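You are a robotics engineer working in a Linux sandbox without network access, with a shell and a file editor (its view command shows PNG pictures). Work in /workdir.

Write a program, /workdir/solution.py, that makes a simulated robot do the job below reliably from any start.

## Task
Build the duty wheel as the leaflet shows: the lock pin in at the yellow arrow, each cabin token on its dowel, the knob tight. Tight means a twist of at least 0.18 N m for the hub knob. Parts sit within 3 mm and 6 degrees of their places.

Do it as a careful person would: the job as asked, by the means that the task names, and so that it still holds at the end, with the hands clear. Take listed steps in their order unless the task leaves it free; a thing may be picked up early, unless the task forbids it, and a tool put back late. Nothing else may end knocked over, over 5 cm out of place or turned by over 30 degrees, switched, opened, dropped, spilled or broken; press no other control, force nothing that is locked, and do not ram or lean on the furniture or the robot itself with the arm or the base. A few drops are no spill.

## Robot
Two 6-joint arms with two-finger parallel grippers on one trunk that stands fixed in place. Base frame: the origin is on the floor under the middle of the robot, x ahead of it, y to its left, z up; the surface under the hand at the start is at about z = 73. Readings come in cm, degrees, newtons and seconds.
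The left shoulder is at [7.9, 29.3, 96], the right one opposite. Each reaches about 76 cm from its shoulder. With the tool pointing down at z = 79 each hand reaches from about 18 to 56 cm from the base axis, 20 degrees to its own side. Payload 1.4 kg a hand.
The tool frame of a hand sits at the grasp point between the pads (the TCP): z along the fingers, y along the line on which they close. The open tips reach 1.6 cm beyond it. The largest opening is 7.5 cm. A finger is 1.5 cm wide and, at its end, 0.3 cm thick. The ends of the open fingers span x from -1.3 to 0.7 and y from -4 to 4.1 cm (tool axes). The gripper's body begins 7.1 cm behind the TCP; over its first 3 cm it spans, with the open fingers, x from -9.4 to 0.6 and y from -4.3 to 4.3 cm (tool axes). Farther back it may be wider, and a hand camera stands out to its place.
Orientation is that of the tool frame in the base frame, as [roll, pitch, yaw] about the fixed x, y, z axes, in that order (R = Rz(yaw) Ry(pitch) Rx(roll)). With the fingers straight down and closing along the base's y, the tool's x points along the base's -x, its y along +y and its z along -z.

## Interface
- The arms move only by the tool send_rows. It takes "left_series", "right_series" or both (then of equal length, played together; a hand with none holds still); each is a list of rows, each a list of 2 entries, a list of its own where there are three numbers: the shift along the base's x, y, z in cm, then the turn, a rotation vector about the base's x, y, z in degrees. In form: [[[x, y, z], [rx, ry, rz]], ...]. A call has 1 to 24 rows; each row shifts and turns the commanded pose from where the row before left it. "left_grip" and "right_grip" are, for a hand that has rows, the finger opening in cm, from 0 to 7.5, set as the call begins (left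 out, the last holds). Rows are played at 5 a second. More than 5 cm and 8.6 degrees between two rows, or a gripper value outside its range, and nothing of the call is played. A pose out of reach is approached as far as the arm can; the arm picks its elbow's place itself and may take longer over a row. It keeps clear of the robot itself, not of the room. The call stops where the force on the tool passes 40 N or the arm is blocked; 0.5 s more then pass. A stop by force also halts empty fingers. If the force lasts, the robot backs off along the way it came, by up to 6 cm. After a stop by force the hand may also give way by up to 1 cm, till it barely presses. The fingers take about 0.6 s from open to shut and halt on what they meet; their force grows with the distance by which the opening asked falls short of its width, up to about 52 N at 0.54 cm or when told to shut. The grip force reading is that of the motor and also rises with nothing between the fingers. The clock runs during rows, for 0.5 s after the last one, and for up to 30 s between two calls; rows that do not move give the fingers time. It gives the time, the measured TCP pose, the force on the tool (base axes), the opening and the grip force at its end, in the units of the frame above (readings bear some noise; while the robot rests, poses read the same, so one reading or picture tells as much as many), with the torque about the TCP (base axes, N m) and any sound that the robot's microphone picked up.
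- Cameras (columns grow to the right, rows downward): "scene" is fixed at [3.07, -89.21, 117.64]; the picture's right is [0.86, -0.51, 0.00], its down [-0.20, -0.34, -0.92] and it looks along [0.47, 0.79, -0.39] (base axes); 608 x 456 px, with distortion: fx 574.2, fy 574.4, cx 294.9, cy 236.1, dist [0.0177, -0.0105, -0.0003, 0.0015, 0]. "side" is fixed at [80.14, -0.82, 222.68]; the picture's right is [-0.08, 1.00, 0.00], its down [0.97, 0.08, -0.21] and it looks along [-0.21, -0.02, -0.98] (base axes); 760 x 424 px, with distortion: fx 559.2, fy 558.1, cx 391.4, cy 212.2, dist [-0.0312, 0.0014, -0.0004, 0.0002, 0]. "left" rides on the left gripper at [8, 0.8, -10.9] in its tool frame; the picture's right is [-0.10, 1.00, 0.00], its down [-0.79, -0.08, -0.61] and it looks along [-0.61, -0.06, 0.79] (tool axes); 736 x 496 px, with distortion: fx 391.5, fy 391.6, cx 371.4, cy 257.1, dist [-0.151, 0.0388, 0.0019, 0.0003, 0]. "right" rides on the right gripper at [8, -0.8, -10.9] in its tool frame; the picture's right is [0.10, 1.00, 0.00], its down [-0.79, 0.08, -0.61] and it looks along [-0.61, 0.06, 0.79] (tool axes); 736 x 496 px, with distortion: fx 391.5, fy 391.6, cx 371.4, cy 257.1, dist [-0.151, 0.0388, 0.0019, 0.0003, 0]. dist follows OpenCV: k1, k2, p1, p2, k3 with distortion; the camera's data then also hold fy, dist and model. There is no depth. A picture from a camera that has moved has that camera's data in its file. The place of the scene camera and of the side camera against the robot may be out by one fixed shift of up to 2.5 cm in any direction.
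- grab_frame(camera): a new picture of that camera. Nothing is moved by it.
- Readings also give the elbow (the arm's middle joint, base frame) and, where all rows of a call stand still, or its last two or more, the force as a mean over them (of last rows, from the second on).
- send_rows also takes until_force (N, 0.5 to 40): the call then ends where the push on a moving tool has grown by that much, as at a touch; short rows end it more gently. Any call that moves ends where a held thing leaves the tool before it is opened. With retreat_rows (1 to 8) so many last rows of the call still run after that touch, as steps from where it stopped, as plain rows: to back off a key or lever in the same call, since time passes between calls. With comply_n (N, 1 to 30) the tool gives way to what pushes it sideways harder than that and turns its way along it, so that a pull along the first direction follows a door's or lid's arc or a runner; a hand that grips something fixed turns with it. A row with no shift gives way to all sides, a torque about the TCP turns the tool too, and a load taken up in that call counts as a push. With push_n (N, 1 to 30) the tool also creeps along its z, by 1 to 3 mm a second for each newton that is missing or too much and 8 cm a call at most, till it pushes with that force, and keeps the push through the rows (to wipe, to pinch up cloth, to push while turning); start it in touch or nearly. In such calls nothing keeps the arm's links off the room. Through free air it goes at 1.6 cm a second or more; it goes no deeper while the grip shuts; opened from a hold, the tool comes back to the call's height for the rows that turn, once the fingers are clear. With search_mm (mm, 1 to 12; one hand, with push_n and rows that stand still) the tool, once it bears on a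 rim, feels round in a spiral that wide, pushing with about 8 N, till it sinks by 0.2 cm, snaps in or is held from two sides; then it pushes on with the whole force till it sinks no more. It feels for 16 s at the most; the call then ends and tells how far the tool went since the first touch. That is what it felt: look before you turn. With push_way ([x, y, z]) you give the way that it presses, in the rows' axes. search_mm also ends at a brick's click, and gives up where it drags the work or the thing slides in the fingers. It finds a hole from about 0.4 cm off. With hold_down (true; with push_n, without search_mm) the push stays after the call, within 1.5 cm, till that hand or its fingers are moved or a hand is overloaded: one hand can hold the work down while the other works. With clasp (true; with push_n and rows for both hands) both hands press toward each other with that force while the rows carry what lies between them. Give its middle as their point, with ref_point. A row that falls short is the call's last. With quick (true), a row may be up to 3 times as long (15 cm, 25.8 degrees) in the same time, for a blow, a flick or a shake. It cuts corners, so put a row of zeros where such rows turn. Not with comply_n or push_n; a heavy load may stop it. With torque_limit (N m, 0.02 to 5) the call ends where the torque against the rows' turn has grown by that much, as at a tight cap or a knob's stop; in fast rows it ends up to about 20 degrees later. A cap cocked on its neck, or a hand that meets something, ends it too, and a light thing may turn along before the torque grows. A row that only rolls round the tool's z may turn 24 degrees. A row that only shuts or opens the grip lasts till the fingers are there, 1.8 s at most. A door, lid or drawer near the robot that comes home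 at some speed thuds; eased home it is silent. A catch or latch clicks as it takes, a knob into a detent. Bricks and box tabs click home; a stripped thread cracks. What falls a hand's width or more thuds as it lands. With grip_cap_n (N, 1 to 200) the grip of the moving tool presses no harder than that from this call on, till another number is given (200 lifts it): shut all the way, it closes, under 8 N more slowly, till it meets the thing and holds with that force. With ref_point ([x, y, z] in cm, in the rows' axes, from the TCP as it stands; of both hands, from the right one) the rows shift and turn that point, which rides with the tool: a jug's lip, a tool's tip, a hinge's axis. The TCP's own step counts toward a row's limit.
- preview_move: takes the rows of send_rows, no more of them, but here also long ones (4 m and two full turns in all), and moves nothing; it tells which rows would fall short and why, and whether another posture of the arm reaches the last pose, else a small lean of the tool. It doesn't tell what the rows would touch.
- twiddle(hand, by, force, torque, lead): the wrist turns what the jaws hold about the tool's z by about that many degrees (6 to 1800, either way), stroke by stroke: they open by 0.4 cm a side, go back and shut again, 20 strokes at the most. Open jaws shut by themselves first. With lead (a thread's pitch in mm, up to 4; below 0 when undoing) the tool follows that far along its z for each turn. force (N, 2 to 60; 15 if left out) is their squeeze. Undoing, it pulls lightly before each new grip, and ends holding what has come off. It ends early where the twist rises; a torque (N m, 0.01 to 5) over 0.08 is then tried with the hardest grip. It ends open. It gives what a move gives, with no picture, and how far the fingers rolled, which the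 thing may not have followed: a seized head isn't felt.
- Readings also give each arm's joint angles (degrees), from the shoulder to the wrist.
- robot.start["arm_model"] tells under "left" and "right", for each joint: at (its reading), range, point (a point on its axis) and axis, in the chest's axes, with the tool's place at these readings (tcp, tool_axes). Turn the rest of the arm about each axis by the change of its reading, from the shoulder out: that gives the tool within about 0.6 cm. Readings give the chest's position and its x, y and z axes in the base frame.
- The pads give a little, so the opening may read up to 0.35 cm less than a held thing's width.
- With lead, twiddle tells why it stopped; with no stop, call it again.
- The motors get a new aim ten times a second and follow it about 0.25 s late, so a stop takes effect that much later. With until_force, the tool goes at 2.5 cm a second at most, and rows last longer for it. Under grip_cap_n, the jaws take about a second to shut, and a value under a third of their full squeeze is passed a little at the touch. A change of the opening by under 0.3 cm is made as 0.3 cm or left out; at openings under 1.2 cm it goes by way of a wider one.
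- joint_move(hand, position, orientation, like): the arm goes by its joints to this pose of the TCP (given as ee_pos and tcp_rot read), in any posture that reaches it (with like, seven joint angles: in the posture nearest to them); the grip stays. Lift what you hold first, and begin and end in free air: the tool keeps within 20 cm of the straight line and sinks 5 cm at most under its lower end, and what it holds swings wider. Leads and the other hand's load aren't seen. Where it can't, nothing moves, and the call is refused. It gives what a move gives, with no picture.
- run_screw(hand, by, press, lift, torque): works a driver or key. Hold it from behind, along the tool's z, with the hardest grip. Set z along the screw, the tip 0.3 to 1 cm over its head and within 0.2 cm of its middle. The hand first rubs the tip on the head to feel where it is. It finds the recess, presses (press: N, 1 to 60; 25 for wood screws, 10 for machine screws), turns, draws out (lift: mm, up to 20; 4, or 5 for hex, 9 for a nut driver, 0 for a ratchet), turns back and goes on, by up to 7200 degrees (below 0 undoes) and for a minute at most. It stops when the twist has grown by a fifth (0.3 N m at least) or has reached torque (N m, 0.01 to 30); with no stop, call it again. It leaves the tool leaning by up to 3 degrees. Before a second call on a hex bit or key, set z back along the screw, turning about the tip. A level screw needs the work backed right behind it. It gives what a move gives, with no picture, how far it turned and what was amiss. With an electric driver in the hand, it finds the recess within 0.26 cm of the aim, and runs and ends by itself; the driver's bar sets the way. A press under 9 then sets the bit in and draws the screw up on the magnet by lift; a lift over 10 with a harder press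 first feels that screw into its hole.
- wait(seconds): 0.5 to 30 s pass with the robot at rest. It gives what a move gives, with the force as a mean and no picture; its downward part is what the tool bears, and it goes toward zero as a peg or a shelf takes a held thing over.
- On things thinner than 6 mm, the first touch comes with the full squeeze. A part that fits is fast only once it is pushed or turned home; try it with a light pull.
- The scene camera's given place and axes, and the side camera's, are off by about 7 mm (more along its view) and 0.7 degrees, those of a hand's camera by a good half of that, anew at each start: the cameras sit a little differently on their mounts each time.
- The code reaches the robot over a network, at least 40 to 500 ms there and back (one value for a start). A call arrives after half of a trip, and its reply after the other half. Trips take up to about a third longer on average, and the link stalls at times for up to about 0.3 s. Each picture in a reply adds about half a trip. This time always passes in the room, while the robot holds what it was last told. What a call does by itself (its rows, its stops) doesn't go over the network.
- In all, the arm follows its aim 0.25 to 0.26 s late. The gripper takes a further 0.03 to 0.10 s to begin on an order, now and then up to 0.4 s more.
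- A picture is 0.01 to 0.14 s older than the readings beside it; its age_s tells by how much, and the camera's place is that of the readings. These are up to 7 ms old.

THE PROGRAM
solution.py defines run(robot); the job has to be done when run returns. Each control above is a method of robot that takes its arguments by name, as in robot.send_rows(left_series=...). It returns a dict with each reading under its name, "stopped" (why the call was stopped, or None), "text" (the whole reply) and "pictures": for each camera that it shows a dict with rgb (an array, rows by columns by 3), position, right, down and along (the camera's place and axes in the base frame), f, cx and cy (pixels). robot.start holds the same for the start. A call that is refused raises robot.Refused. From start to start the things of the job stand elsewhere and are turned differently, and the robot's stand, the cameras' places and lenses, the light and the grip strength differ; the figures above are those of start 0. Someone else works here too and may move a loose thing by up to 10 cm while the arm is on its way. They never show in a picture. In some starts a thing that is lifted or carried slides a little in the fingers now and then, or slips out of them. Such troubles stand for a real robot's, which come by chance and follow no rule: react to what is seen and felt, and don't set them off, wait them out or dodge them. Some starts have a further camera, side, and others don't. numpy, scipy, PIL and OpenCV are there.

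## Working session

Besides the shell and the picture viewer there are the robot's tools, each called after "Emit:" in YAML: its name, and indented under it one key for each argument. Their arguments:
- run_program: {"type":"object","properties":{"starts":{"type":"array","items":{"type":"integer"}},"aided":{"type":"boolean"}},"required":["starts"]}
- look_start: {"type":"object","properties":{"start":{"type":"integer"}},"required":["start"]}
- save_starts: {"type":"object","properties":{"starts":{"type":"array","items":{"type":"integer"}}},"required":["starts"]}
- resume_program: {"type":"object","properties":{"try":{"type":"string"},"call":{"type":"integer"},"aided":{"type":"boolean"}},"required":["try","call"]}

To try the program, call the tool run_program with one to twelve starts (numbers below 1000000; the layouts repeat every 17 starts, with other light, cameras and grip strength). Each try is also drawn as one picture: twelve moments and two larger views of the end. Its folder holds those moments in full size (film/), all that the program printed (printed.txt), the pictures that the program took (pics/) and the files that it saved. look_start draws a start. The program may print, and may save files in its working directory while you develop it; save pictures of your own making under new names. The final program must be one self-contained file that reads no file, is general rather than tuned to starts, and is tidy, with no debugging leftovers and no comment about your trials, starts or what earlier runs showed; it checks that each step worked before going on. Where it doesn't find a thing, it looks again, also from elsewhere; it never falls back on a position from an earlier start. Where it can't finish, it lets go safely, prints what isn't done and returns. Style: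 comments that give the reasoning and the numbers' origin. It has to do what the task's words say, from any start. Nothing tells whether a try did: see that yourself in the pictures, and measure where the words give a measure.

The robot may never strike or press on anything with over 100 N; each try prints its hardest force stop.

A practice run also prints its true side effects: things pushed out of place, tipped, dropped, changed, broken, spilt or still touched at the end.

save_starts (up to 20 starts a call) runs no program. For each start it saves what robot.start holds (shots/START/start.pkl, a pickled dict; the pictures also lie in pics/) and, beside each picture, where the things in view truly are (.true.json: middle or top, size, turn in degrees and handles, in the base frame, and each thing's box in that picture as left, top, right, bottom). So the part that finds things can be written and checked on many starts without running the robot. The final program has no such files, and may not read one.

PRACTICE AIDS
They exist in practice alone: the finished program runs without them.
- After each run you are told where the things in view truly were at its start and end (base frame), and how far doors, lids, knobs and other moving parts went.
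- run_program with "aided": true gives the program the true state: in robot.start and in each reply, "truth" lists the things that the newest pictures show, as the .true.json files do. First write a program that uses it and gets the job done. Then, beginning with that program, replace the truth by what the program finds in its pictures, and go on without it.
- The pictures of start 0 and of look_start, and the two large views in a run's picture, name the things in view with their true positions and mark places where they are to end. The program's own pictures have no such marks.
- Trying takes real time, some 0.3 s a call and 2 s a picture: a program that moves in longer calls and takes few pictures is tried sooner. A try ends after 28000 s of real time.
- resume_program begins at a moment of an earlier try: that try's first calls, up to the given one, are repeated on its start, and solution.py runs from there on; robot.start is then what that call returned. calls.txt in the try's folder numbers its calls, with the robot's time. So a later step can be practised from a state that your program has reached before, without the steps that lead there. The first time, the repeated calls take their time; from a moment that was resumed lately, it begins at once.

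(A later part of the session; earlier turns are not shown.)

Emit:
run_program:
  starts: [34,35,39,42,45,47,44,46,48,49,50,36]

```text
start 34: the program ran to its end; ended at 1535 s after 803 calls; force stops 0; side effects: duty knob is still touched; picture: runs/028_start34/film.png
truly, at the start (base frame, cm): duty board middle [58.4, -7.9, 76.2], turned -89.0 degrees; spacer ring middle [76.3, 38.5, 73.4], turned 67.0 degrees; brass collar middle [60.7, 11.9, 73.4], turned -41.0 degrees; dowel disc middle [48.6, -40.0, 74.2], turned 155.0 degrees; lock pin middle [65.2, -39.7, 75.7], turned -122.0 degrees; blue cabin token middle [42.1, 24.1, 73.7], turned -107.0 degrees; yellow cabin token middle [51.4, 14.2, 73.7], turned 142.0 degrees; red cabin token middle [32.9, 30.6, 73.7], turned -29.0 degrees; green cabin token middle [32.8, 10.3, 73.7], turned 84.0 degrees; purple cabin token middle [47.4, 34.0, 73.7], turned 19.0 degrees; orange cabin token middle [42.3, 14.8, 73.7], turned -143.0 degrees; hub knob middle [58.6, 30.4, 74.1], turned -72.0 degrees
truly, at the end (base frame, cm): duty board middle [44.7, -3.1, 76.6], turned -114.0 degrees; spacer ring middle [44.7, -3.1, 75.2], turned -2.0 degrees; brass collar middle [44.7, -3.1, 78.4], turned -78.0 degrees; dowel disc middle [44.7, -3.1, 76.8], turned -114.0 degrees; lock pin middle [52.5, -6.6, 76.6], turned -119.0 degrees; blue cabin token middle [48.6, -8.4, 77.2], turned 158.0 degrees; yellow cabin token middle [42.1, -9.1, 77.2], turned 92.0 degrees; red cabin token middle [38.1, -3.8, 77.2], turned -58.0 degrees; green cabin token middle [40.8, 2.3, 77.2], turned 29.0 degrees; purple cabin token middle [47.4, 3.0, 77.2], turned -44.0 degrees; orange cabin token middle [51.3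, -2.4, 77.1], turned 149.0 degrees; hub knob middle [44.8, -3.1, 80.5], turned 127.0 degrees; pin holder middle [67.5, -28.2, 74.6], turned -90.0 degrees; leaflet middle [86.8, -11.3, 86.3], turned -92.0 degrees
GIVE UP nine attempts to put on the knob have failed

start 35: the program ran to its end; ended at 977 s after 481 calls; force stops 0; side effects: none; picture: runs/028_start35/film.png
truly, at the start (base frame, cm): duty board middle [52.7, 2.6, 76.2], turned -91.0 degrees; spacer ring middle [73.7, 32.6, 73.4], turned 6.0 degrees; brass collar middle [32.5, 27.2, 73.4], turned 87.0 degrees; dowel disc middle [37.3, -33.7, 74.2], turned 74.0 degrees; lock pin middle [55.0, -27.4, 75.7], turned 79.0 degrees; blue cabin token middle [21.6, 30.7, 73.7], turned 139.0 degrees; yellow cabin token middle [47.1, 24.9, 73.7], turned -80.0 degrees; red cabin token middle [42.8, 41.1, 73.7], turned 168.0 degrees; green cabin token middle [31.4, 12.2, 73.7], turned -136.0 degrees; purple cabin token middle [65.3, 41.0, 73.7], turned 123.0 degrees; orange cabin token middle [54.9, 23.6, 73.7], turned -94.0 degrees; hub knob middle [57.0, 48.8, 74.1], turned -147.0 degrees; pin holder middle [62.5, -18.0, 74.6], turned -90.0 degrees
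truly, at the end (base frame, cm): duty board middle [52.6, 2.9, 76.2], turned -92.0 degrees; spacer ring middle [52.6, 2.9, 74.8], turned -31.0 degrees; brass collar middle [52.6, 2.9, 78.1], turned 93.0 degrees; dowel disc middle [52.6, 2.9, 76.5], turned -93.0 degrees; lock pin middle [61.1, 2.6, 76.2], turned 106.0 degrees; blue cabin token middle [58.2, -0.6, 76.8], turned 75.0 degrees; yellow cabin token middle [52.3, -3.7, 76.8], turned -112.0 degrees; red cabin token middle [46.8, -0.1, 76.8], turned 112.0 degrees; green cabin token middle [47.1, 6.4, 76.8], turned -132.0 degrees; purple cabin token middle [53.0, 9.5, 76.8], turned 89.0 degrees; orange cabin token middle [58.5, 5.9, 76.8], turned -111.0 degrees; hub knob middle [52.6, 2.9, 79.6], turned 138.0 degrees; pin holder middle [62.5, -18.0, 74.6], turned -90.0 degrees

start 39: the program ran to its end; ended at 90 s after 50 calls; force stops 0; side effects: none; picture: runs/028_start39/film.png
truly, at the start (base frame, cm): duty board middle [52.0, 7.5, 76.2], turned -90.0 degrees; spacer ring middle [72.3, 36.2, 73.4], turned -161.0 degrees; brass collar middle [55.7, 36.0, 73.4], turned -111.0 degrees; dowel disc middle [44.5, -27.0, 74.2], turned 68.0 degrees; lock pin middle [68.3, -14.2, 75.7], turned -19.0 degrees; blue cabin token middle [42.4, 42.9, 73.7], turned 50.0 degrees; yellow cabin token middle [50.9, 27.7, 73.7], turned -89.0 degrees; red cabin token middle [25.5, 44.8, 73.7], turned -17.0 degrees; green cabin token middle [32.1, 32.7, 73.7], turned 80.0 degrees; purple cabin token middle [55.8, 45.5, 73.7], turned 172.0 degrees; orange cabin token middle [39.4, 33.4, 73.7], turned -73.0 degrees; hub knob middle [63.1, 51.5, 74.1], turned -172.0 degrees; pin holder middle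 [62.5, -18.0, 74.6], turned -90.0 degrees
truly, at the end (base frame, cm): duty board middle [52.0, 7.5, 76.2], turned -90.0 degrees; spacer ring middle [72.3, 36.2, 73.4], turned -161.0 degrees; brass collar middle [55.7, 36.0, 73.4], turned -111.0 degrees; dowel disc middle [44.5, -27.0, 74.2], turned 68.0 degrees; lock pin middle [68.3, -14.2, 75.7], turned -19.0 degrees; blue cabin token middle [42.4, 42.9, 73.7], turned 50.0 degrees; yellow cabin token middle [50.9, 27.7, 73.7], turned -89.0 degrees; red cabin token middle [25.5, 44.8, 73.7], turned -17.0 degrees; green cabin token middle [32.1, 32.7, 73.7], turned 80.0 degrees; purple cabin token middle [55.8, 45.5, 73.7], turned 172.0 degrees; orange cabin token middle [39.4, 33.4, 73.7], turned -73.0 degrees; hub knob middle [63.1, 51.5, 74.1], turned -172.0 degrees; pin holder middle [62.5, -18.0, 74.6], turned -90.0 degrees
GIVE UP nine attempts to put on the spacer have failed

start 42: the program ran to its end; ended at 495 s after 275 calls; force stops 0; side effects: none; picture: runs/028_start42/film.png
truly, at the start (base frame, cm): duty board middle [50.6, -2.5, 76.2], turned -91.0 degrees; spacer ring middle [55.6, 21.0, 73.4], turned 154.0 degrees; brass collar middle [69.1, 25.1, 73.4], turned 99.0 degrees; dowel disc middle [43.7, -38.1, 74.2], turned 153.0 degrees; lock pin middle [71.2, -25.6, 75.7], turned -64.0 degrees; blue cabin token middle [22.8, 28.7, 73.7], turned -33.0 degrees; yellow cabin token middle [47.2, 19.7, 73.7], turned -165.0 degrees; red cabin token middle [29.2, 36.0, 73.7], turned 94.0 degrees; green cabin token middle [26.1, 18.5, 73.7], turned -152.0 degrees; purple cabin token middle [40.4, 42.2, 73.7], turned 169.0 degrees; orange cabin token middle [48.1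, 31.0, 73.7], turned 156.0 degrees; hub knob middle [59.4, 33.4, 74.1], turned -12.0 degrees; pin holder middle [62.5, -23.0, 74.6], turned -90.0 degrees
truly, at the end (base frame, cm): duty board middle [50.6, -2.5, 76.2], turned -91.0 degrees; spacer ring middle [50.6, -2.6, 74.9], turned 127.0 degrees; brass collar middle [69.1, 25.1, 73.4], turned 99.0 degrees; dowel disc middle [50.6, -2.6, 76.5], turned -91.0 degrees; lock pin middle [59.2, -2.7, 76.2], turned -38.0 degrees; blue cabin token middle [56.3, -6.0, 76.8], turned -115.0 degrees; yellow cabin token middle [50.4, -9.2, 76.8], turned 168.0 degrees; red cabin token middle [44.8, -5.7, 76.9], turned -6.0 degrees; green cabin token middle [45.0, 0.9, 76.9], turned 173.0 degrees; purple cabin token middle [50.7, 4.1, 76.9], turned 115.0 degrees; orange cabin token middle [48.1, 31.0, 73.7], turned 156.0 degrees; hub knob middle [59.4, 33.4, 74.1], turned -12.0 degrees; leaflet middle [80.4, -0.1, 86.3], turned -92.0 degrees; pin holder middle [62.5, -23.0, 74.6], turned -90.0 degrees
GIVE UP nine attempts to put on the orange have failed

start 45: the program ran to its end; ended at 226 s after 119 calls; force stops 0; side effects: none; picture: runs/028_start45/film.png
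truly, at the start (base frame, cm): duty board middle [57.5, -6.0, 76.2], turned -90.0 degrees; spacer ring middle [33.2, 1.7, 73.4], turned 17.0 degrees; brass collar middle [33.6, 8.9, 73.4], turned -120.0 degrees; dowel disc middle [51.9, -45.3, 74.2], turned -162.0 degrees; lock pin middle [75.7, -14.7, 75.7], turned -70.0 degrees; blue cabin token middle [43.2, 23.3, 73.7], turned -110.0 degrees; yellow cabin token middle [50.9, 15.3, 73.7], turned -153.0 degrees; red cabin token middle [27.9, 32.2, 73.7], turned -84.0 degrees; green cabin token middle [36.3, 16.1, 73.7], turned 171.0 degrees; purple cabin token middle [60.3, 42.9, 73.7], turned 166.0 degrees; orange cabin token middle [58.5, 19.5, 73.7], turned -177.0 degrees; hub knob middle [46.8, 30.7, 74.1], turned 130.0 degrees
truly, at the end (base frame, cm): duty board middle [57.5, -6.0, 76.2], turned -90.0 degrees; spacer ring middle [57.5, -6.1, 74.9], turned -9.0 degrees; brass collar middle [33.6, 8.9, 73.4], turned -120.0 degrees; dowel disc middle [57.5, -6.1, 76.5], turned -90.0 degrees; lock pin middle [75.7, -14.7, 75.7], turned -70.0 degrees; blue cabin token middle [43.2, 23.3, 73.7], turned -110.0 degrees; yellow cabin token middle [50.9, 15.3, 73.7], turned -153.0 degrees; red cabin token middle [27.9, 32.2, 73.7], turned -84.0 degrees; green cabin token middle [36.3, 16.1, 73.7], turned 171.0 degrees; purple cabin token middle [60.3, 42.9, 73.7], turned 166.0 degrees; orange cabin token middle [58.5, 19.5, 73.7], turned -177.0 degrees; hub knob middle [46.8, 30.7, 74.1], turned 130.0 degrees; pin holder middle [67.5, -28.0, 74.6], turned -90.0 degrees; leaflet middle [88.8, -15.5, 86.3], turned -88.0 degrees
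GIVE UP nine attempts to put on the pin have failed

start 47: the program ran to its end; ended at 986 s after 446 calls; force stops 0; side effects: none; picture: runs/028_start47/film.png
truly, at the start (base frame, cm): duty board middle [51.8, -5.4, 76.2], turned -92.0 degrees; spacer ring middle [59.2, 23.5, 73.4], turned -14.0 degrees; brass collar middle [22.5, 2.9, 73.4], turned 167.0 degrees; dowel disc middle [48.7, -45.4, 74.2], turned 17.0 degrees; lock pin middle [74.2, -33.6, 75.7], turned 121.0 degrees; blue cabin token middle [31.9, 17.0, 73.7], turned -98.0 degrees; yellow cabin token middle [51.1, 14.4, 73.7], turned -94.0 degrees; red cabin token middle [43.6, 44.3, 73.7], turned 169.0 degrees; green cabin token middle [39.1, 17.8, 73.7], turned -122.0 degrees; purple cabin token middle [38.0, 28.5, 73.7], turned -64.0 degrees; orange cabin token middle [50.6, 25.9, 73.7], turned -61.0 degrees; hub knob middle [62.8, 34.5, 74.1], turned -111.0 degrees; pin holder middle [62.5, -28.0, 74.6], turned -90.0 degrees
truly, at the end (base frame, cm): duty board middle [51.8, -5.3, 76.2], turned -92.0 degrees; spacer ring middle [51.8, -5.3, 74.8], turned -49.0 degrees; brass collar middle [51.8, -5.3, 78.1], turned 67.0 degrees; dowel disc middle [51.8, -5.3, 76.5], turned -93.0 degrees; lock pin middle [60.4, -5.7, 76.2], turned -174.0 degrees; blue cabin token middle [57.4, -8.9, 76.8], turned -137.0 degrees; yellow cabin token middle [51.5, -11.9, 76.8], turned -121.0 degrees; red cabin token middle [46.0, -8.3, 76.8], turned 102.0 degrees; green cabin token middle [46.3, -1.7, 76.8], turned -141.0 degrees; purple cabin token middle [52.1, 1.3, 76.8], turned -95.0 degrees; orange cabin token middle [57.7, -2.3, 76.8], turned -89.0 degrees; hub knob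 middle [51.8, -5.3, 79.6], turned -171.0 degrees; pin holder middle [62.5, -28.0, 74.6], turned -90.0 degrees

start 44: the program ran to its end; ended at 885 s after 451 calls; force stops 0; side effects: none; picture: runs/028_start44/film.png
truly, at the start (base frame, cm): duty board middle [52.5, 4.0, 76.2], turned -90.0 degrees; spacer ring middle [30.2, 30.3, 73.4], turned -33.0 degrees; brass collar middle [46.8, 40.6, 73.4], turned -109.0 degrees; dowel disc middle [40.8, -26.8, 74.2], turned 34.0 degrees; lock pin middle [60.2, -29.6, 75.7], turned -173.0 degrees; blue cabin token middle [40.3, 32.9, 73.7], turned -80.0 degrees; yellow cabin token middle [52.6, 26.2, 73.7], turned -80.0 degrees; red cabin token middle [30.1, 44.1, 73.7], turned 57.0 degrees; green cabin token middle [27.4, 18.4, 73.7], turned -179.0 degrees; purple cabin token middle [52.9, 43.0, 73.7], turned -168.0 degrees; orange cabin token middle [55.5, 34.1, 73.7], turned 152.0 degrees; hub knob middle [65.3, 38.9, 74.1], turned -153.0 degrees; pin holder middle [62.5, -18.0, 74.6], turned -90.0 degrees
truly, at the end (base frame, cm): duty board middle [52.5, 4.2, 76.2], turned -90.0 degrees; spacer ring middle [52.5, 4.1, 74.8], turned -123.0 degrees; brass collar middle [52.5, 4.1, 78.1], turned -163.0 degrees; dowel disc middle [52.5, 4.2, 76.5], turned -90.0 degrees; lock pin middle [61.0, 4.1, 76.2], turned -141.0 degrees; blue cabin token middle [58.2, 0.9, 76.8], turned -95.0 degrees; yellow cabin token middle [52.5, -2.4, 76.8], turned -111.0 degrees; red cabin token middle [46.8, 0.9, 76.8], turned -31.0 degrees; green cabin token middle [46.7, 7.5, 76.8], turned -155.0 degrees; purple cabin token middle [52.5, 10.8, 76.8], turned 151.0 degrees; orange cabin token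 middle [58.2, 7.5, 76.8], turned 123.0 degrees; hub knob middle [52.5, 4.2, 79.6], turned 152.0 degrees; pin holder middle [62.5, -18.0, 74.6], turned -90.0 degrees

start 46: the program ran to its end; ended at 873 s after 416 calls; force stops 0; side effects: none; picture: runs/028_start46/film.png
truly, at the start (base frame, cm): duty board middle [49.2, -0.1, 76.2], turned -4.0 degrees; spacer ring middle [63.3, 28.0, 73.4], turned -83.0 degrees; brass collar middle [59.6, 20.3, 73.4], turned -110.0 degrees; dowel disc middle [41.9, -33.0, 74.2], turned -24.0 degrees; lock pin middle [60.8, -25.8, 76.3], turned -94.0 degrees; blue cabin token middle [32.6, 20.5, 73.7], turned -73.0 degrees; yellow cabin token middle [52.1, 20.4, 73.7], turned 32.0 degrees; red cabin token middle [25.7, 36.7, 73.7], turned -46.0 degrees; green cabin token middle [36.2, 30.9, 73.7], turned 25.0 degrees; purple cabin token middle [47.3, 45.2, 73.7], turned 168.0 degrees; orange cabin token middle [50.6, 31.2, 73.7], turned -60.0 degrees; hub knob middle [56.4, 38.9, 74.1], turned 156.0 degrees; pin holder middle [60.8, -25.8, 74.6], turned -94.0 degrees
truly, at the end (base frame, cm): duty board middle [49.1, 0.1, 76.2], turned -4.0 degrees; spacer ring middle [49.2, 0.1, 74.8], turned -115.0 degrees; brass collar middle [49.2, 0.1, 78.1], turned -136.0 degrees; dowel disc middle [49.2, 0.1, 76.5], turned -4.0 degrees; lock pin middle [49.8, 8.6, 76.2], turned -56.0 degrees; blue cabin token middle [52.9, 5.5, 76.8], turned -81.0 degrees; yellow cabin token middle [55.8, -0.4, 76.8], turned 13.0 degrees; red cabin token middle [52.1, -5.8, 76.8], turned -155.0 degrees; green cabin token middle [45.5, -5.4, 76.8], turned -20.0 degrees; purple cabin token middle [42.6, 0.5,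 76.8], turned 106.0 degrees; orange cabin token middle [46.2, 6.0, 76.8], turned -54.0 degrees; hub knob middle [49.1, 0.1, 79.6], turned 83.0 degrees; pin holder middle [60.8, -25.8, 74.6], turned -94.0 degrees

start 48: the program ran to its end; ended at 95 s after 50 calls; force stops 0; side effects: none; picture: runs/028_start48/film.png
truly, at the start (base frame, cm): duty board middle [52.5, -6.0, 76.2], turned -90.0 degrees; spacer ring middle [64.6, 29.8, 73.4], turned -145.0 degrees; brass collar middle [24.2, 7.6, 73.4], turned 168.0 degrees; dowel disc middle [48.0, -35.5, 74.2], turned -20.0 degrees; lock pin middle [67.8, -24.2, 75.7], turned -129.0 degrees; blue cabin token middle [38.4, 26.7, 73.7], turned 126.0 degrees; yellow cabin token middle [51.9, 15.2, 73.7], turned -53.0 degrees; red cabin token middle [45.0, 35.8, 73.7], turned -133.0 degrees; green cabin token middle [32.3, 14.3, 73.7], turned 14.0 degrees; purple cabin token middle [55.3, 31.7, 73.7], turned 124.0 degrees; orange cabin token middle [46.4, 24.3, 73.7], turned -31.0 degrees; hub knob middle [61.6, 17.0, 74.1], turned -87.0 degrees; pin holder middle [62.5, -28.0, 74.6], turned -90.0 degrees
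truly, at the end (base frame, cm): duty board middle [52.5, -6.0, 76.2], turned -90.0 degrees; spacer ring middle [64.6, 29.8, 73.4], turned -145.0 degrees; brass collar middle [24.2, 7.6, 73.4], turned 168.0 degrees; dowel disc middle [48.0, -35.5, 74.2], turned -20.0 degrees; lock pin middle [67.8, -24.2, 75.7], turned -129.0 degrees; blue cabin token middle [38.4, 26.7, 73.7], turned 126.0 degrees; yellow cabin token middle [51.9, 15.2, 73.7], turned -53.0 degrees; red cabin token middle [45.0, 35.8, 73.7], turned -133.0 degrees; green cabin token middle [32.3, 14.3, 73.7], turned 14.0 degrees; purple cabin token middle [55.3, 31.7, 73.7], turned 124.0 degrees; orange cabin token middle [46.4, 24.3, 73.7], turned -31.0 degrees; hub knob middle [61.6, 17.0, 74.1], turned -87.0 degrees; pin holder middle [62.5, -28.0, 74.6], turned -90.0 degrees
GIVE UP nine attempts to put on the spacer have failed

start 49: the program ran to its end; ended at 473 s after 264 calls; force stops 0; side effects: none; picture: runs/028_start49/film.png
truly, at the start (base frame, cm): duty board middle [51.0, -11.4, 76.2], turned -94.0 degrees; spacer ring middle [24.2, 5.9, 73.4], turned -4.0 degrees; brass collar middle [41.9, 17.4, 73.4], turned 107.0 degrees; dowel disc middle [42.3, -42.7, 74.2], turned 62.0 degrees; lock pin middle [70.3, -15.9, 75.7], turned 172.0 degrees; blue cabin token middle [31.5, 9.4, 73.7], turned 72.0 degrees; yellow cabin token middle [62.7, 11.9, 73.7], turned 162.0 degrees; red cabin token middle [36.5, 24.6, 73.7], turned 30.0 degrees; green cabin token middle [46.1, 10.4, 73.7], turned -144.0 degrees; purple cabin token middle [53.0, 38.4, 73.7], turned -93.0 degrees; orange cabin token middle [54.7, 15.4, 73.7], turned -69.0 degrees; hub knob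 middle [56.7, 22.2, 74.1], turned 9.0 degrees; pin holder middle [62.5, -33.0, 74.6], turned -90.0 degrees
truly, at the end (base frame, cm): duty board middle [51.0, -11.4, 76.2], turned -94.0 degrees; spacer ring middle [51.0, -11.4, 74.9], turned -86.0 degrees; brass collar middle [41.9, 17.4, 73.4], turned 107.0 degrees; dowel disc middle [51.1, -11.4, 76.5], turned -95.0 degrees; lock pin middle [59.6, -12.1, 76.2], turned 177.0 degrees; blue cabin token middle [56.5, -15.1, 76.8], turned 28.0 degrees; yellow cabin token middle [50.5, -17.9, 76.8], turned 134.0 degrees; red cabin token middle [45.1, -14.2, 76.9], turned -9.0 degrees; green cabin token middle [45.6, -7.6, 76.9], turned -161.0 degrees; purple cabin token middle [51.7, -4.8, 76.9], turned -140.0 degrees; orange cabin token middle [54.7, 15.4, 73.7], turned -69.0 degrees; hub knob middle [56.7, 22.2, 74.1], turned 9.0 degrees; pin holder middle [62.5, -33.0, 74.6], turned -90.0 degrees; leaflet middle [83.2, -3.1, 86.3], turned -90.0 degrees
GIVE UP nine attempts to put on the orange have failed

start 50: the program ran to its end; ended at 325 s after 174 calls; force stops 0; side effects: none; picture: runs/028_start50/film.png
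truly, at the start (base frame, cm): duty board middle [37.5, -15.7, 76.2], turned 98.0 degrees; spacer ring middle [64.1, 0.3, 73.4], turned -133.0 degrees; brass collar middle [32.6, 15.8, 73.4], turned 122.0 degrees; dowel disc middle [44.8, -51.1, 74.2], turned -166.0 degrees; lock pin middle [64.9, -20.9, 75.7], turned 96.0 degrees; blue cabin token middle [51.9, 25.5, 73.7], turned -132.0 degrees; yellow cabin token middle [53.7, 7.6, 73.7], turned -72.0 degrees; red cabin token middle [26.4, 24.6, 73.7], turned 49.0 degrees; green cabin token middle [32.9, 9.6, 73.7], turned -99.0 degrees; purple cabin token middle [55.5, 36.6, 73.7], turned -108.0 degrees; orange cabin token middle [40.8, 11.2, 73.7], turned -161.0 degrees; hub knob middle [68.9, 29.7, 74.1], turned -101.0 degrees; pin holder middle [62.5, -33.0, 74.6], turned -90.0 degrees
truly, at the end (base frame, cm): duty board middle [37.5, -15.7, 76.2], turned 98.0 degrees; spacer ring middle [37.6, -15.7, 74.9], turned -162.0 degrees; brass collar middle [32.6, 15.8, 73.4], turned 122.0 degrees; dowel disc middle [37.6, -15.7, 76.5], turned 97.0 degrees; lock pin middle [29.0, -16.9, 76.2], turned 143.0 degrees; blue cabin token middle [31.5, -13.2, 76.8], turned 144.0 degrees; yellow cabin token middle [53.7, 7.6, 73.7], turned -72.0 degrees; red cabin token middle [26.4, 24.6, 73.7], turned 49.0 degrees; green cabin token middle [32.9, 9.6, 73.7], turned -99.0 degrees; purple cabin token middle [55.5, 36.6, 73.7], turned -108.0 degrees; orange cabin token middle [40.8, 11.2, 73.7], turned -161.0 degrees; hub knob middle [68.9, 29.7, 74.1], turned -101.0 degrees; pin holder middle [62.5, -33.0, 74.6], turned -90.0 degrees
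GIVE UP nine attempts to put on the yellow have failed

start 36: the program ran to its end; ended at 1432 s after 747 calls; force stops 0; side effects: duty knob is still touched; picture: runs/028_start36/film.png
truly, at the start (base frame, cm): duty board middle [52.5, -6.0, 76.2], turned -90.0 degrees; spacer ring middle [57.6, 21.3, 73.4], turned 173.0 degrees; brass collar middle [64.7, 15.9, 73.4], turned 176.0 degrees; dowel disc middle [42.9, -39.9, 74.2], turned -119.0 degrees; lock pin middle [62.4, -23.4, 75.7], turned -3.0 degrees; blue cabin token middle [27.0, 21.1, 73.7], turned 122.0 degrees; yellow cabin token middle [48.7, 17.1, 73.7], turned -90.0 degrees; red cabin token middle [24.7, 31.1, 73.7], turned -136.0 degrees; green cabin token middle [30.1, 11.8, 73.7], turned -118.0 degrees; purple cabin token middle [51.7, 37.3, 73.7], turned -148.0 degrees; orange cabin token middle [39.4, 30.6, 73.7], turned 54.0 degrees; hub knob middle [61.9, 37.4, 74.1], turned -34.0 degrees; pin holder middle [62.5, -28.0, 74.6], turned -90.0 degrees
truly, at the end (base frame, cm): duty board middle [42.2, -2.0, 76.2], turned -104.0 degrees; spacer ring middle [42.2, -1.9, 74.9], turned 130.0 degrees; brass collar middle [42.2, -1.9, 78.1], turned 136.0 degrees; dowel disc middle [42.2, -1.9, 76.5], turned -104.0 degrees; lock pin middle [50.4, -4.1, 76.2], turned -4.0 degrees; blue cabin token middle [46.9, -6.5, 76.8], turned 60.0 degrees; yellow cabin token middle [40.5, -8.4, 76.8], turned -131.0 degrees; red cabin token middle [35.7, -3.7, 76.9], turned 148.0 degrees; green cabin token middle [37.4, 2.7, 76.9], turned -159.0 degrees; purple cabin token middle [43.8, 4.5, 76.8], turned 154.0 degrees; orange cabin token middle [48.6, -0.1, 76.8], turned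 5.0 degrees; hub knob middle [42.2, -2.0, 80.0], turned -19.0 degrees; pin holder middle [62.5, -28.0, 74.6], turned -90.0 degrees; leaflet middle [82.5, -0.8, 86.3], turned -87.0 degrees
GIVE UP nine attempts to put on the knob have failed
```

```bash
cd /workdir; for s in 34 35 39 42 45 47 44 46 48 49 50 36; do echo "--- $s"; grep -E "TROUBLE|GIVE|CRASH|FINISHED|DRAG|TWIST|moved" runs/028_start$s/trace.txt | cut -c1-150 | awk '{k=$0; sub(/^\[[^]]*\]/,"",k); if(k!=p)print; p=k}' | head -14; echo "missed $(grep -c MISSED runs/028_start$s/trace.txt) rock $(grep -c ROCK runs/028_start$s/trace.txt)"; done
```

```text
--- 34
[50 82s] ===== spacer DRAG
[63 114s] moved spacer [70.02 37.28 72.56] [71.93 38.28 72.62]
[63 114s] ===== spacer DRAG
[76 141s] moved spacer [65.49 37.47 72.62] [67.52 37.94 72.58]
[134 245s] TROUBLE the fingers missed the hub
[174 315s] TROUBLE the blue is not where it was
[383 723s] TROUBLE the collar does not go home
[488 934s] TROUBLE the knob did not stay in its place
[541 1036s] TROUBLE the board is not where it was
[803 1535s] GIVE UP nine attempts to put on the knob have failed
missed 13 rock 15
--- 35
[50 85s] ===== spacer DRAG
[380 744s] TROUBLE the knob was lost from sight
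[424 848s]    TWIST [-0.14, 0.18, 0.07] lag [-0.17  0.95  0.87] 26.60
[434 871s]    TWIST [-0.24, 0.18, 0.09] lag [-0.72  0.12  1.06] 27.00
[444 894s]    TWIST [-0.08, -0.02, 0.05] lag [0.38 0.28 0.69] 26.70
[454 917s]    TWIST [-0.15, 0.16, 0.14] lag [-0.23  0.56  1.06] 26.00
[464 940s]    TWIST [-0.01, 0.01, 0.41] lag [0.08 0.33 2.71] 28.40
[465 942s]    TWIST [0.01, -0.05, 0.24] lag [0.12 0.38 1.52] 27.00
[475 965s]    TWIST [0.01, -0.03, 0.69] lag [-0.15  0.86  3.85] 27.20
[476 968s]    TWIST [0.02, -0.06, 0.44] lag [-0.1   0.37  2.64] 28.40
[481 977s] FINISHED
missed 1 rock 0
--- 39
[50 89s] TROUBLE no hand can get at the spacer
[50 89s] GIVE UP nine attempts to put on the spacer have failed
missed 0 rock 0
--- 42
[275 495s] TROUBLE no hand can get at the orange
[275 495s] GIVE UP nine attempts to put on the orange have failed
missed 0 rock 0
--- 45
[119 225s] TROUBLE no hand can get at the pin
[119 225s] GIVE UP nine attempts to put on the pin have failed
missed 0 rock 0
--- 47
[410 900s]    TWIST [-0.05, -0.02, 0.09] lag [0.06 0.33 0.48] 27.70
[420 925s]    TWIST [-0.07, 0.01, 0.11] lag [-0.2   0.59  0.35] 29.50
[430 949s]    TWIST [-0.03, -0.03, 0.06] lag [-0.05  0.31  0.56] 27.80
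[440 974s]    TWIST [-0.07, -0.02, 0.24] lag [-0.25  0.56  1.61] 27.90
[441 976s]    TWIST [0.11, 0.0, 0.38] lag [-0.25  0.76  2.19] 28.40
[446 986s] FINISHED
missed 6 rock 0
--- 44
[415 807s]    TWIST [-0.11, 0.11, 0.05] lag [-0.39  0.42  0.75] 26.70
[425 829s]    TWIST [0.0, -0.03, 0.08] lag [-0.06  0.2   0.57] 26.40
[435 851s]    TWIST [-0.15, 0.04, 0.09] lag [-0.32  0.33  0.98] 25.50
[445 874s]    TWIST [-0.03, -0.06, 0.25] lag [-0.07  0.04  1.8 ] 26.10
[446 876s]    TWIST [0.01, -0.11, 0.52] lag [-0.15  0.85  3.09] 24.10
[451 885s] FINISHED
missed 3 rock 0
--- 46
[382 792s]    TWIST [-0.1, 0.06, 0.1] lag [-0.11  0.57  0.67] 24.60
[391 814s]    TWIST [-0.08, 0.08, 0.06] lag [-0.3   0.3   0.64] 24.00
[400 837s]    TWIST [-0.11, 0.19, 0.16] lag [-0.11  0.76  1.04] 24.60
[410 861s]    TWIST [0.01, -0.06, 0.3] lag [-0.25 -0.11  1.82] 25.60
[411 863s]    TWIST [-0.07, 0.0, 0.36] lag [0.02 0.62 2.28] 24.10
[416 873s] FINISHED
missed 2 rock 0
--- 48
[50 94s] TROUBLE no hand can get at the spacer
[50 94s] GIVE UP nine attempts to put on the spacer have failed
missed 0 rock 0
--- 49
[164 292s] TROUBLE the yellow is not where it was
[260 467s] TROUBLE the orange is not where it was
[264 473s] moved knob [59.84 18.86 72.74] [57.63 19.41 71.59]
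[264 473s] TROUBLE no hand can get at the orange
[264 473s] GIVE UP nine attempts to put on the orange have failed
missed 0 rock 0
--- 50
[174 324s] TROUBLE no hand can get at the yellow
[174 324s] GIVE UP nine attempts to put on the yellow have failed
missed 3 rock 0
--- 36
[336 616s] TROUBLE the knob was lost from sight
[444 847s] TROUBLE the knob did not stay in its place
[461 878s] TROUBLE the knob is not where it was
[487 929s] TROUBLE the board is not where it was
[747 1432s] GIVE UP nine attempts to put on the knob have failed
missed 14 rock 0
```

```bash
cd /workdir; ls; wc -l src/*; cat w/build.sh; cat w/harness.py; cat w/e4.py
```

```text
__pycache__
pics
runs
shots
solution.py
src
start0
w
  126 src/10_base.py
  275 src/20_view.py
  198 src/30_things.py
  262 src/40_hand.py
   65 src/50_calibrate.py
  106 src/60_plan.py
  257 src/70_job.py
  532 src/80_work.py
 1821 total
#!/bin/bash
# usage: build.sh [dev file]  -> solution.py (with harness) ; always writes w/sol.py
cd /workdir
cat src/[0-9]*.py w/harness.py > w/sol.py
if [ -n "$1" ]; then cat w/sol.py "$@" > solution.py; fi
python -m py_compile w/sol.py solution.py


# ======== development harness
import pickle, os, sys, time, traceback
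np.set_printoptions(precision=2, suppress=True, linewidth=200)
class Proxy:
    calls=0; t=0; log=None; pics=0
    def __init__(s,robot): Proxy.robot=robot; s.start=robot.start; s.Refused=robot.Refused
    def __getattr__(s,n):
        if n.startswith('__'): raise AttributeError(n)
        f=getattr(Proxy.robot,n)
        def call(**k):
            r=f(**k); Proxy.calls+=1; Proxy.t=r.get('t',Proxy.t)
            if n=='grab_frame': Proxy.pics+=1
            if r.get('truth'): TRUTH.update({t['name']:t for t in r['truth']})
            return r
        return call
    def __reduce__(s): return (_proxy,())
TRUTH={}
def _proxy(): return Proxy.me
def trace(*a):
    if Proxy.log is None: Proxy.log=open('trace.txt','w')
    f=lambda x: f'{x:.2f}' if isinstance(x,(float,np.floating)) else str(x)
    print(f'[{Proxy.calls} {Proxy.t:.0f}s]',*map(f,a),file=Proxy.log,flush=True)
def keep(tag,v,*poses):
    if Proxy.log is None: return
    os.makedirs('dbg',exist_ok=True)
    if not hasattr(v,'dbg'):
        v.dbg=np.ascontiguousarray(np.uint8(v.rgb.clip(0,255))[:,:,::-1]); v.tag=f'{Proxy.calls:04d}'
        cs,_=cv2.findContours(np.uint8(v.hidden>.5),cv2.RETR_LIST,cv2.CHAIN_APPROX_NONE); cv2.drawContours(v.dbg,cs,-1,(0,200,200),1)
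        pickle.dump(dict(pic=v.picture,place=v.place,axes=v.axes,tool=(v.tool.place,v.tool.axes),hidden=np.packbits(v.hidden>.5),gain=v.gain),open(f'dbg/{v.tag}.pkl','wb')) if SAVE_RAW else None
    for q in poses:
        if q is None or not hasattr(q,'rows'): continue
        for r,m in zip(q.rows,q.miss):
            x,y=np.int32(r[3:5]+.5); cv2.rectangle(v.dbg,(int(x),int(y)),(int(x)+1,int(y)),(0,255,0) if r[7] and abs(m)<1.2 else (0,0,255) if r[7] else (255,0,0),-1)
    v.txt=getattr(v,'txt',0)+1; cv2.putText(v.dbg,f'{v.tag} {tag}',(5,495-14*v.txt),0,.45,(255,255,255))
    cv2.imwrite(f'dbg/{v.tag}.jpg',v.dbg,[cv2.IMWRITE_JPEG_QUALITY,93])
SAVE_RAW=True
def checkpoint(job,tag):
    for h in job.hands: h.reply={k:v for k,v in h.reply.items() if k not in('pictures','truth')}
    def dump(o):
        if isinstance(o,Pose): return ('P',o.place,o.axes)
        if isinstance(o,(Hand,Solid,Grasp)): return ('O',type(o).__name__,{k:dump(v) for k,v in o.__dict__.items() if k!='robot' and k!='hand'})
        if isinstance(o,dict): return {k:dump(v) for k,v in o.items()}
        if isinstance(o,list): return [dump(v) for v in o]
        return o
    pickle.dump((Proxy.calls,dump({k:v for k,v in job.__dict__.items() if k!='robot'})),open(f'state_{tag}.pkl','wb')); trace('CHECKPOINT',tag)
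def restore(cls,robot,path):
    def load(o):
        if isinstance(o,tuple) and len(o)==3 and isinstance(o[0],str) and o[0]=='P': return Pose(o[1],o[2])
        if isinstance(o,tuple) and len(o)==3 and isinstance(o[0],str) and o[0]=='O':
            x=object.__new__(globals()[o[1]]); x.__dict__.update(load(o[2]))
            if o[1]=='Hand': x.robot=robot
            return x
        if isinstance(o,dict): return {k:load(v) for k,v in o.items()}
        if isinstance(o,list): return [load(v) for v in o]
        return o
    Proxy.calls,d=pickle.load(open(path,'rb')); job=cls(robot) if robot is not None and False else object.__new__(cls)
    job.__dict__.update(load(d)); job.robot=robot
    return job
def guarded(f):
    def run(robot):
        robot=Proxy.me=Proxy(robot)
        try: f(robot)
        except Exception as e:
            trace('CRASH',traceback.format_exc()); print('CRASH',e)
    return run


@guarded
def run(robot):
    job=Job(robot); job.survey()
    trace({n:p.place for n,p in job.loose.items()})
    try: job.build()
    except Trouble as e: trace('GIVE UP',e); print('GIVE UP',e); return
    for hand in job.hands: job.park(hand)
    trace('FINISHED')
```

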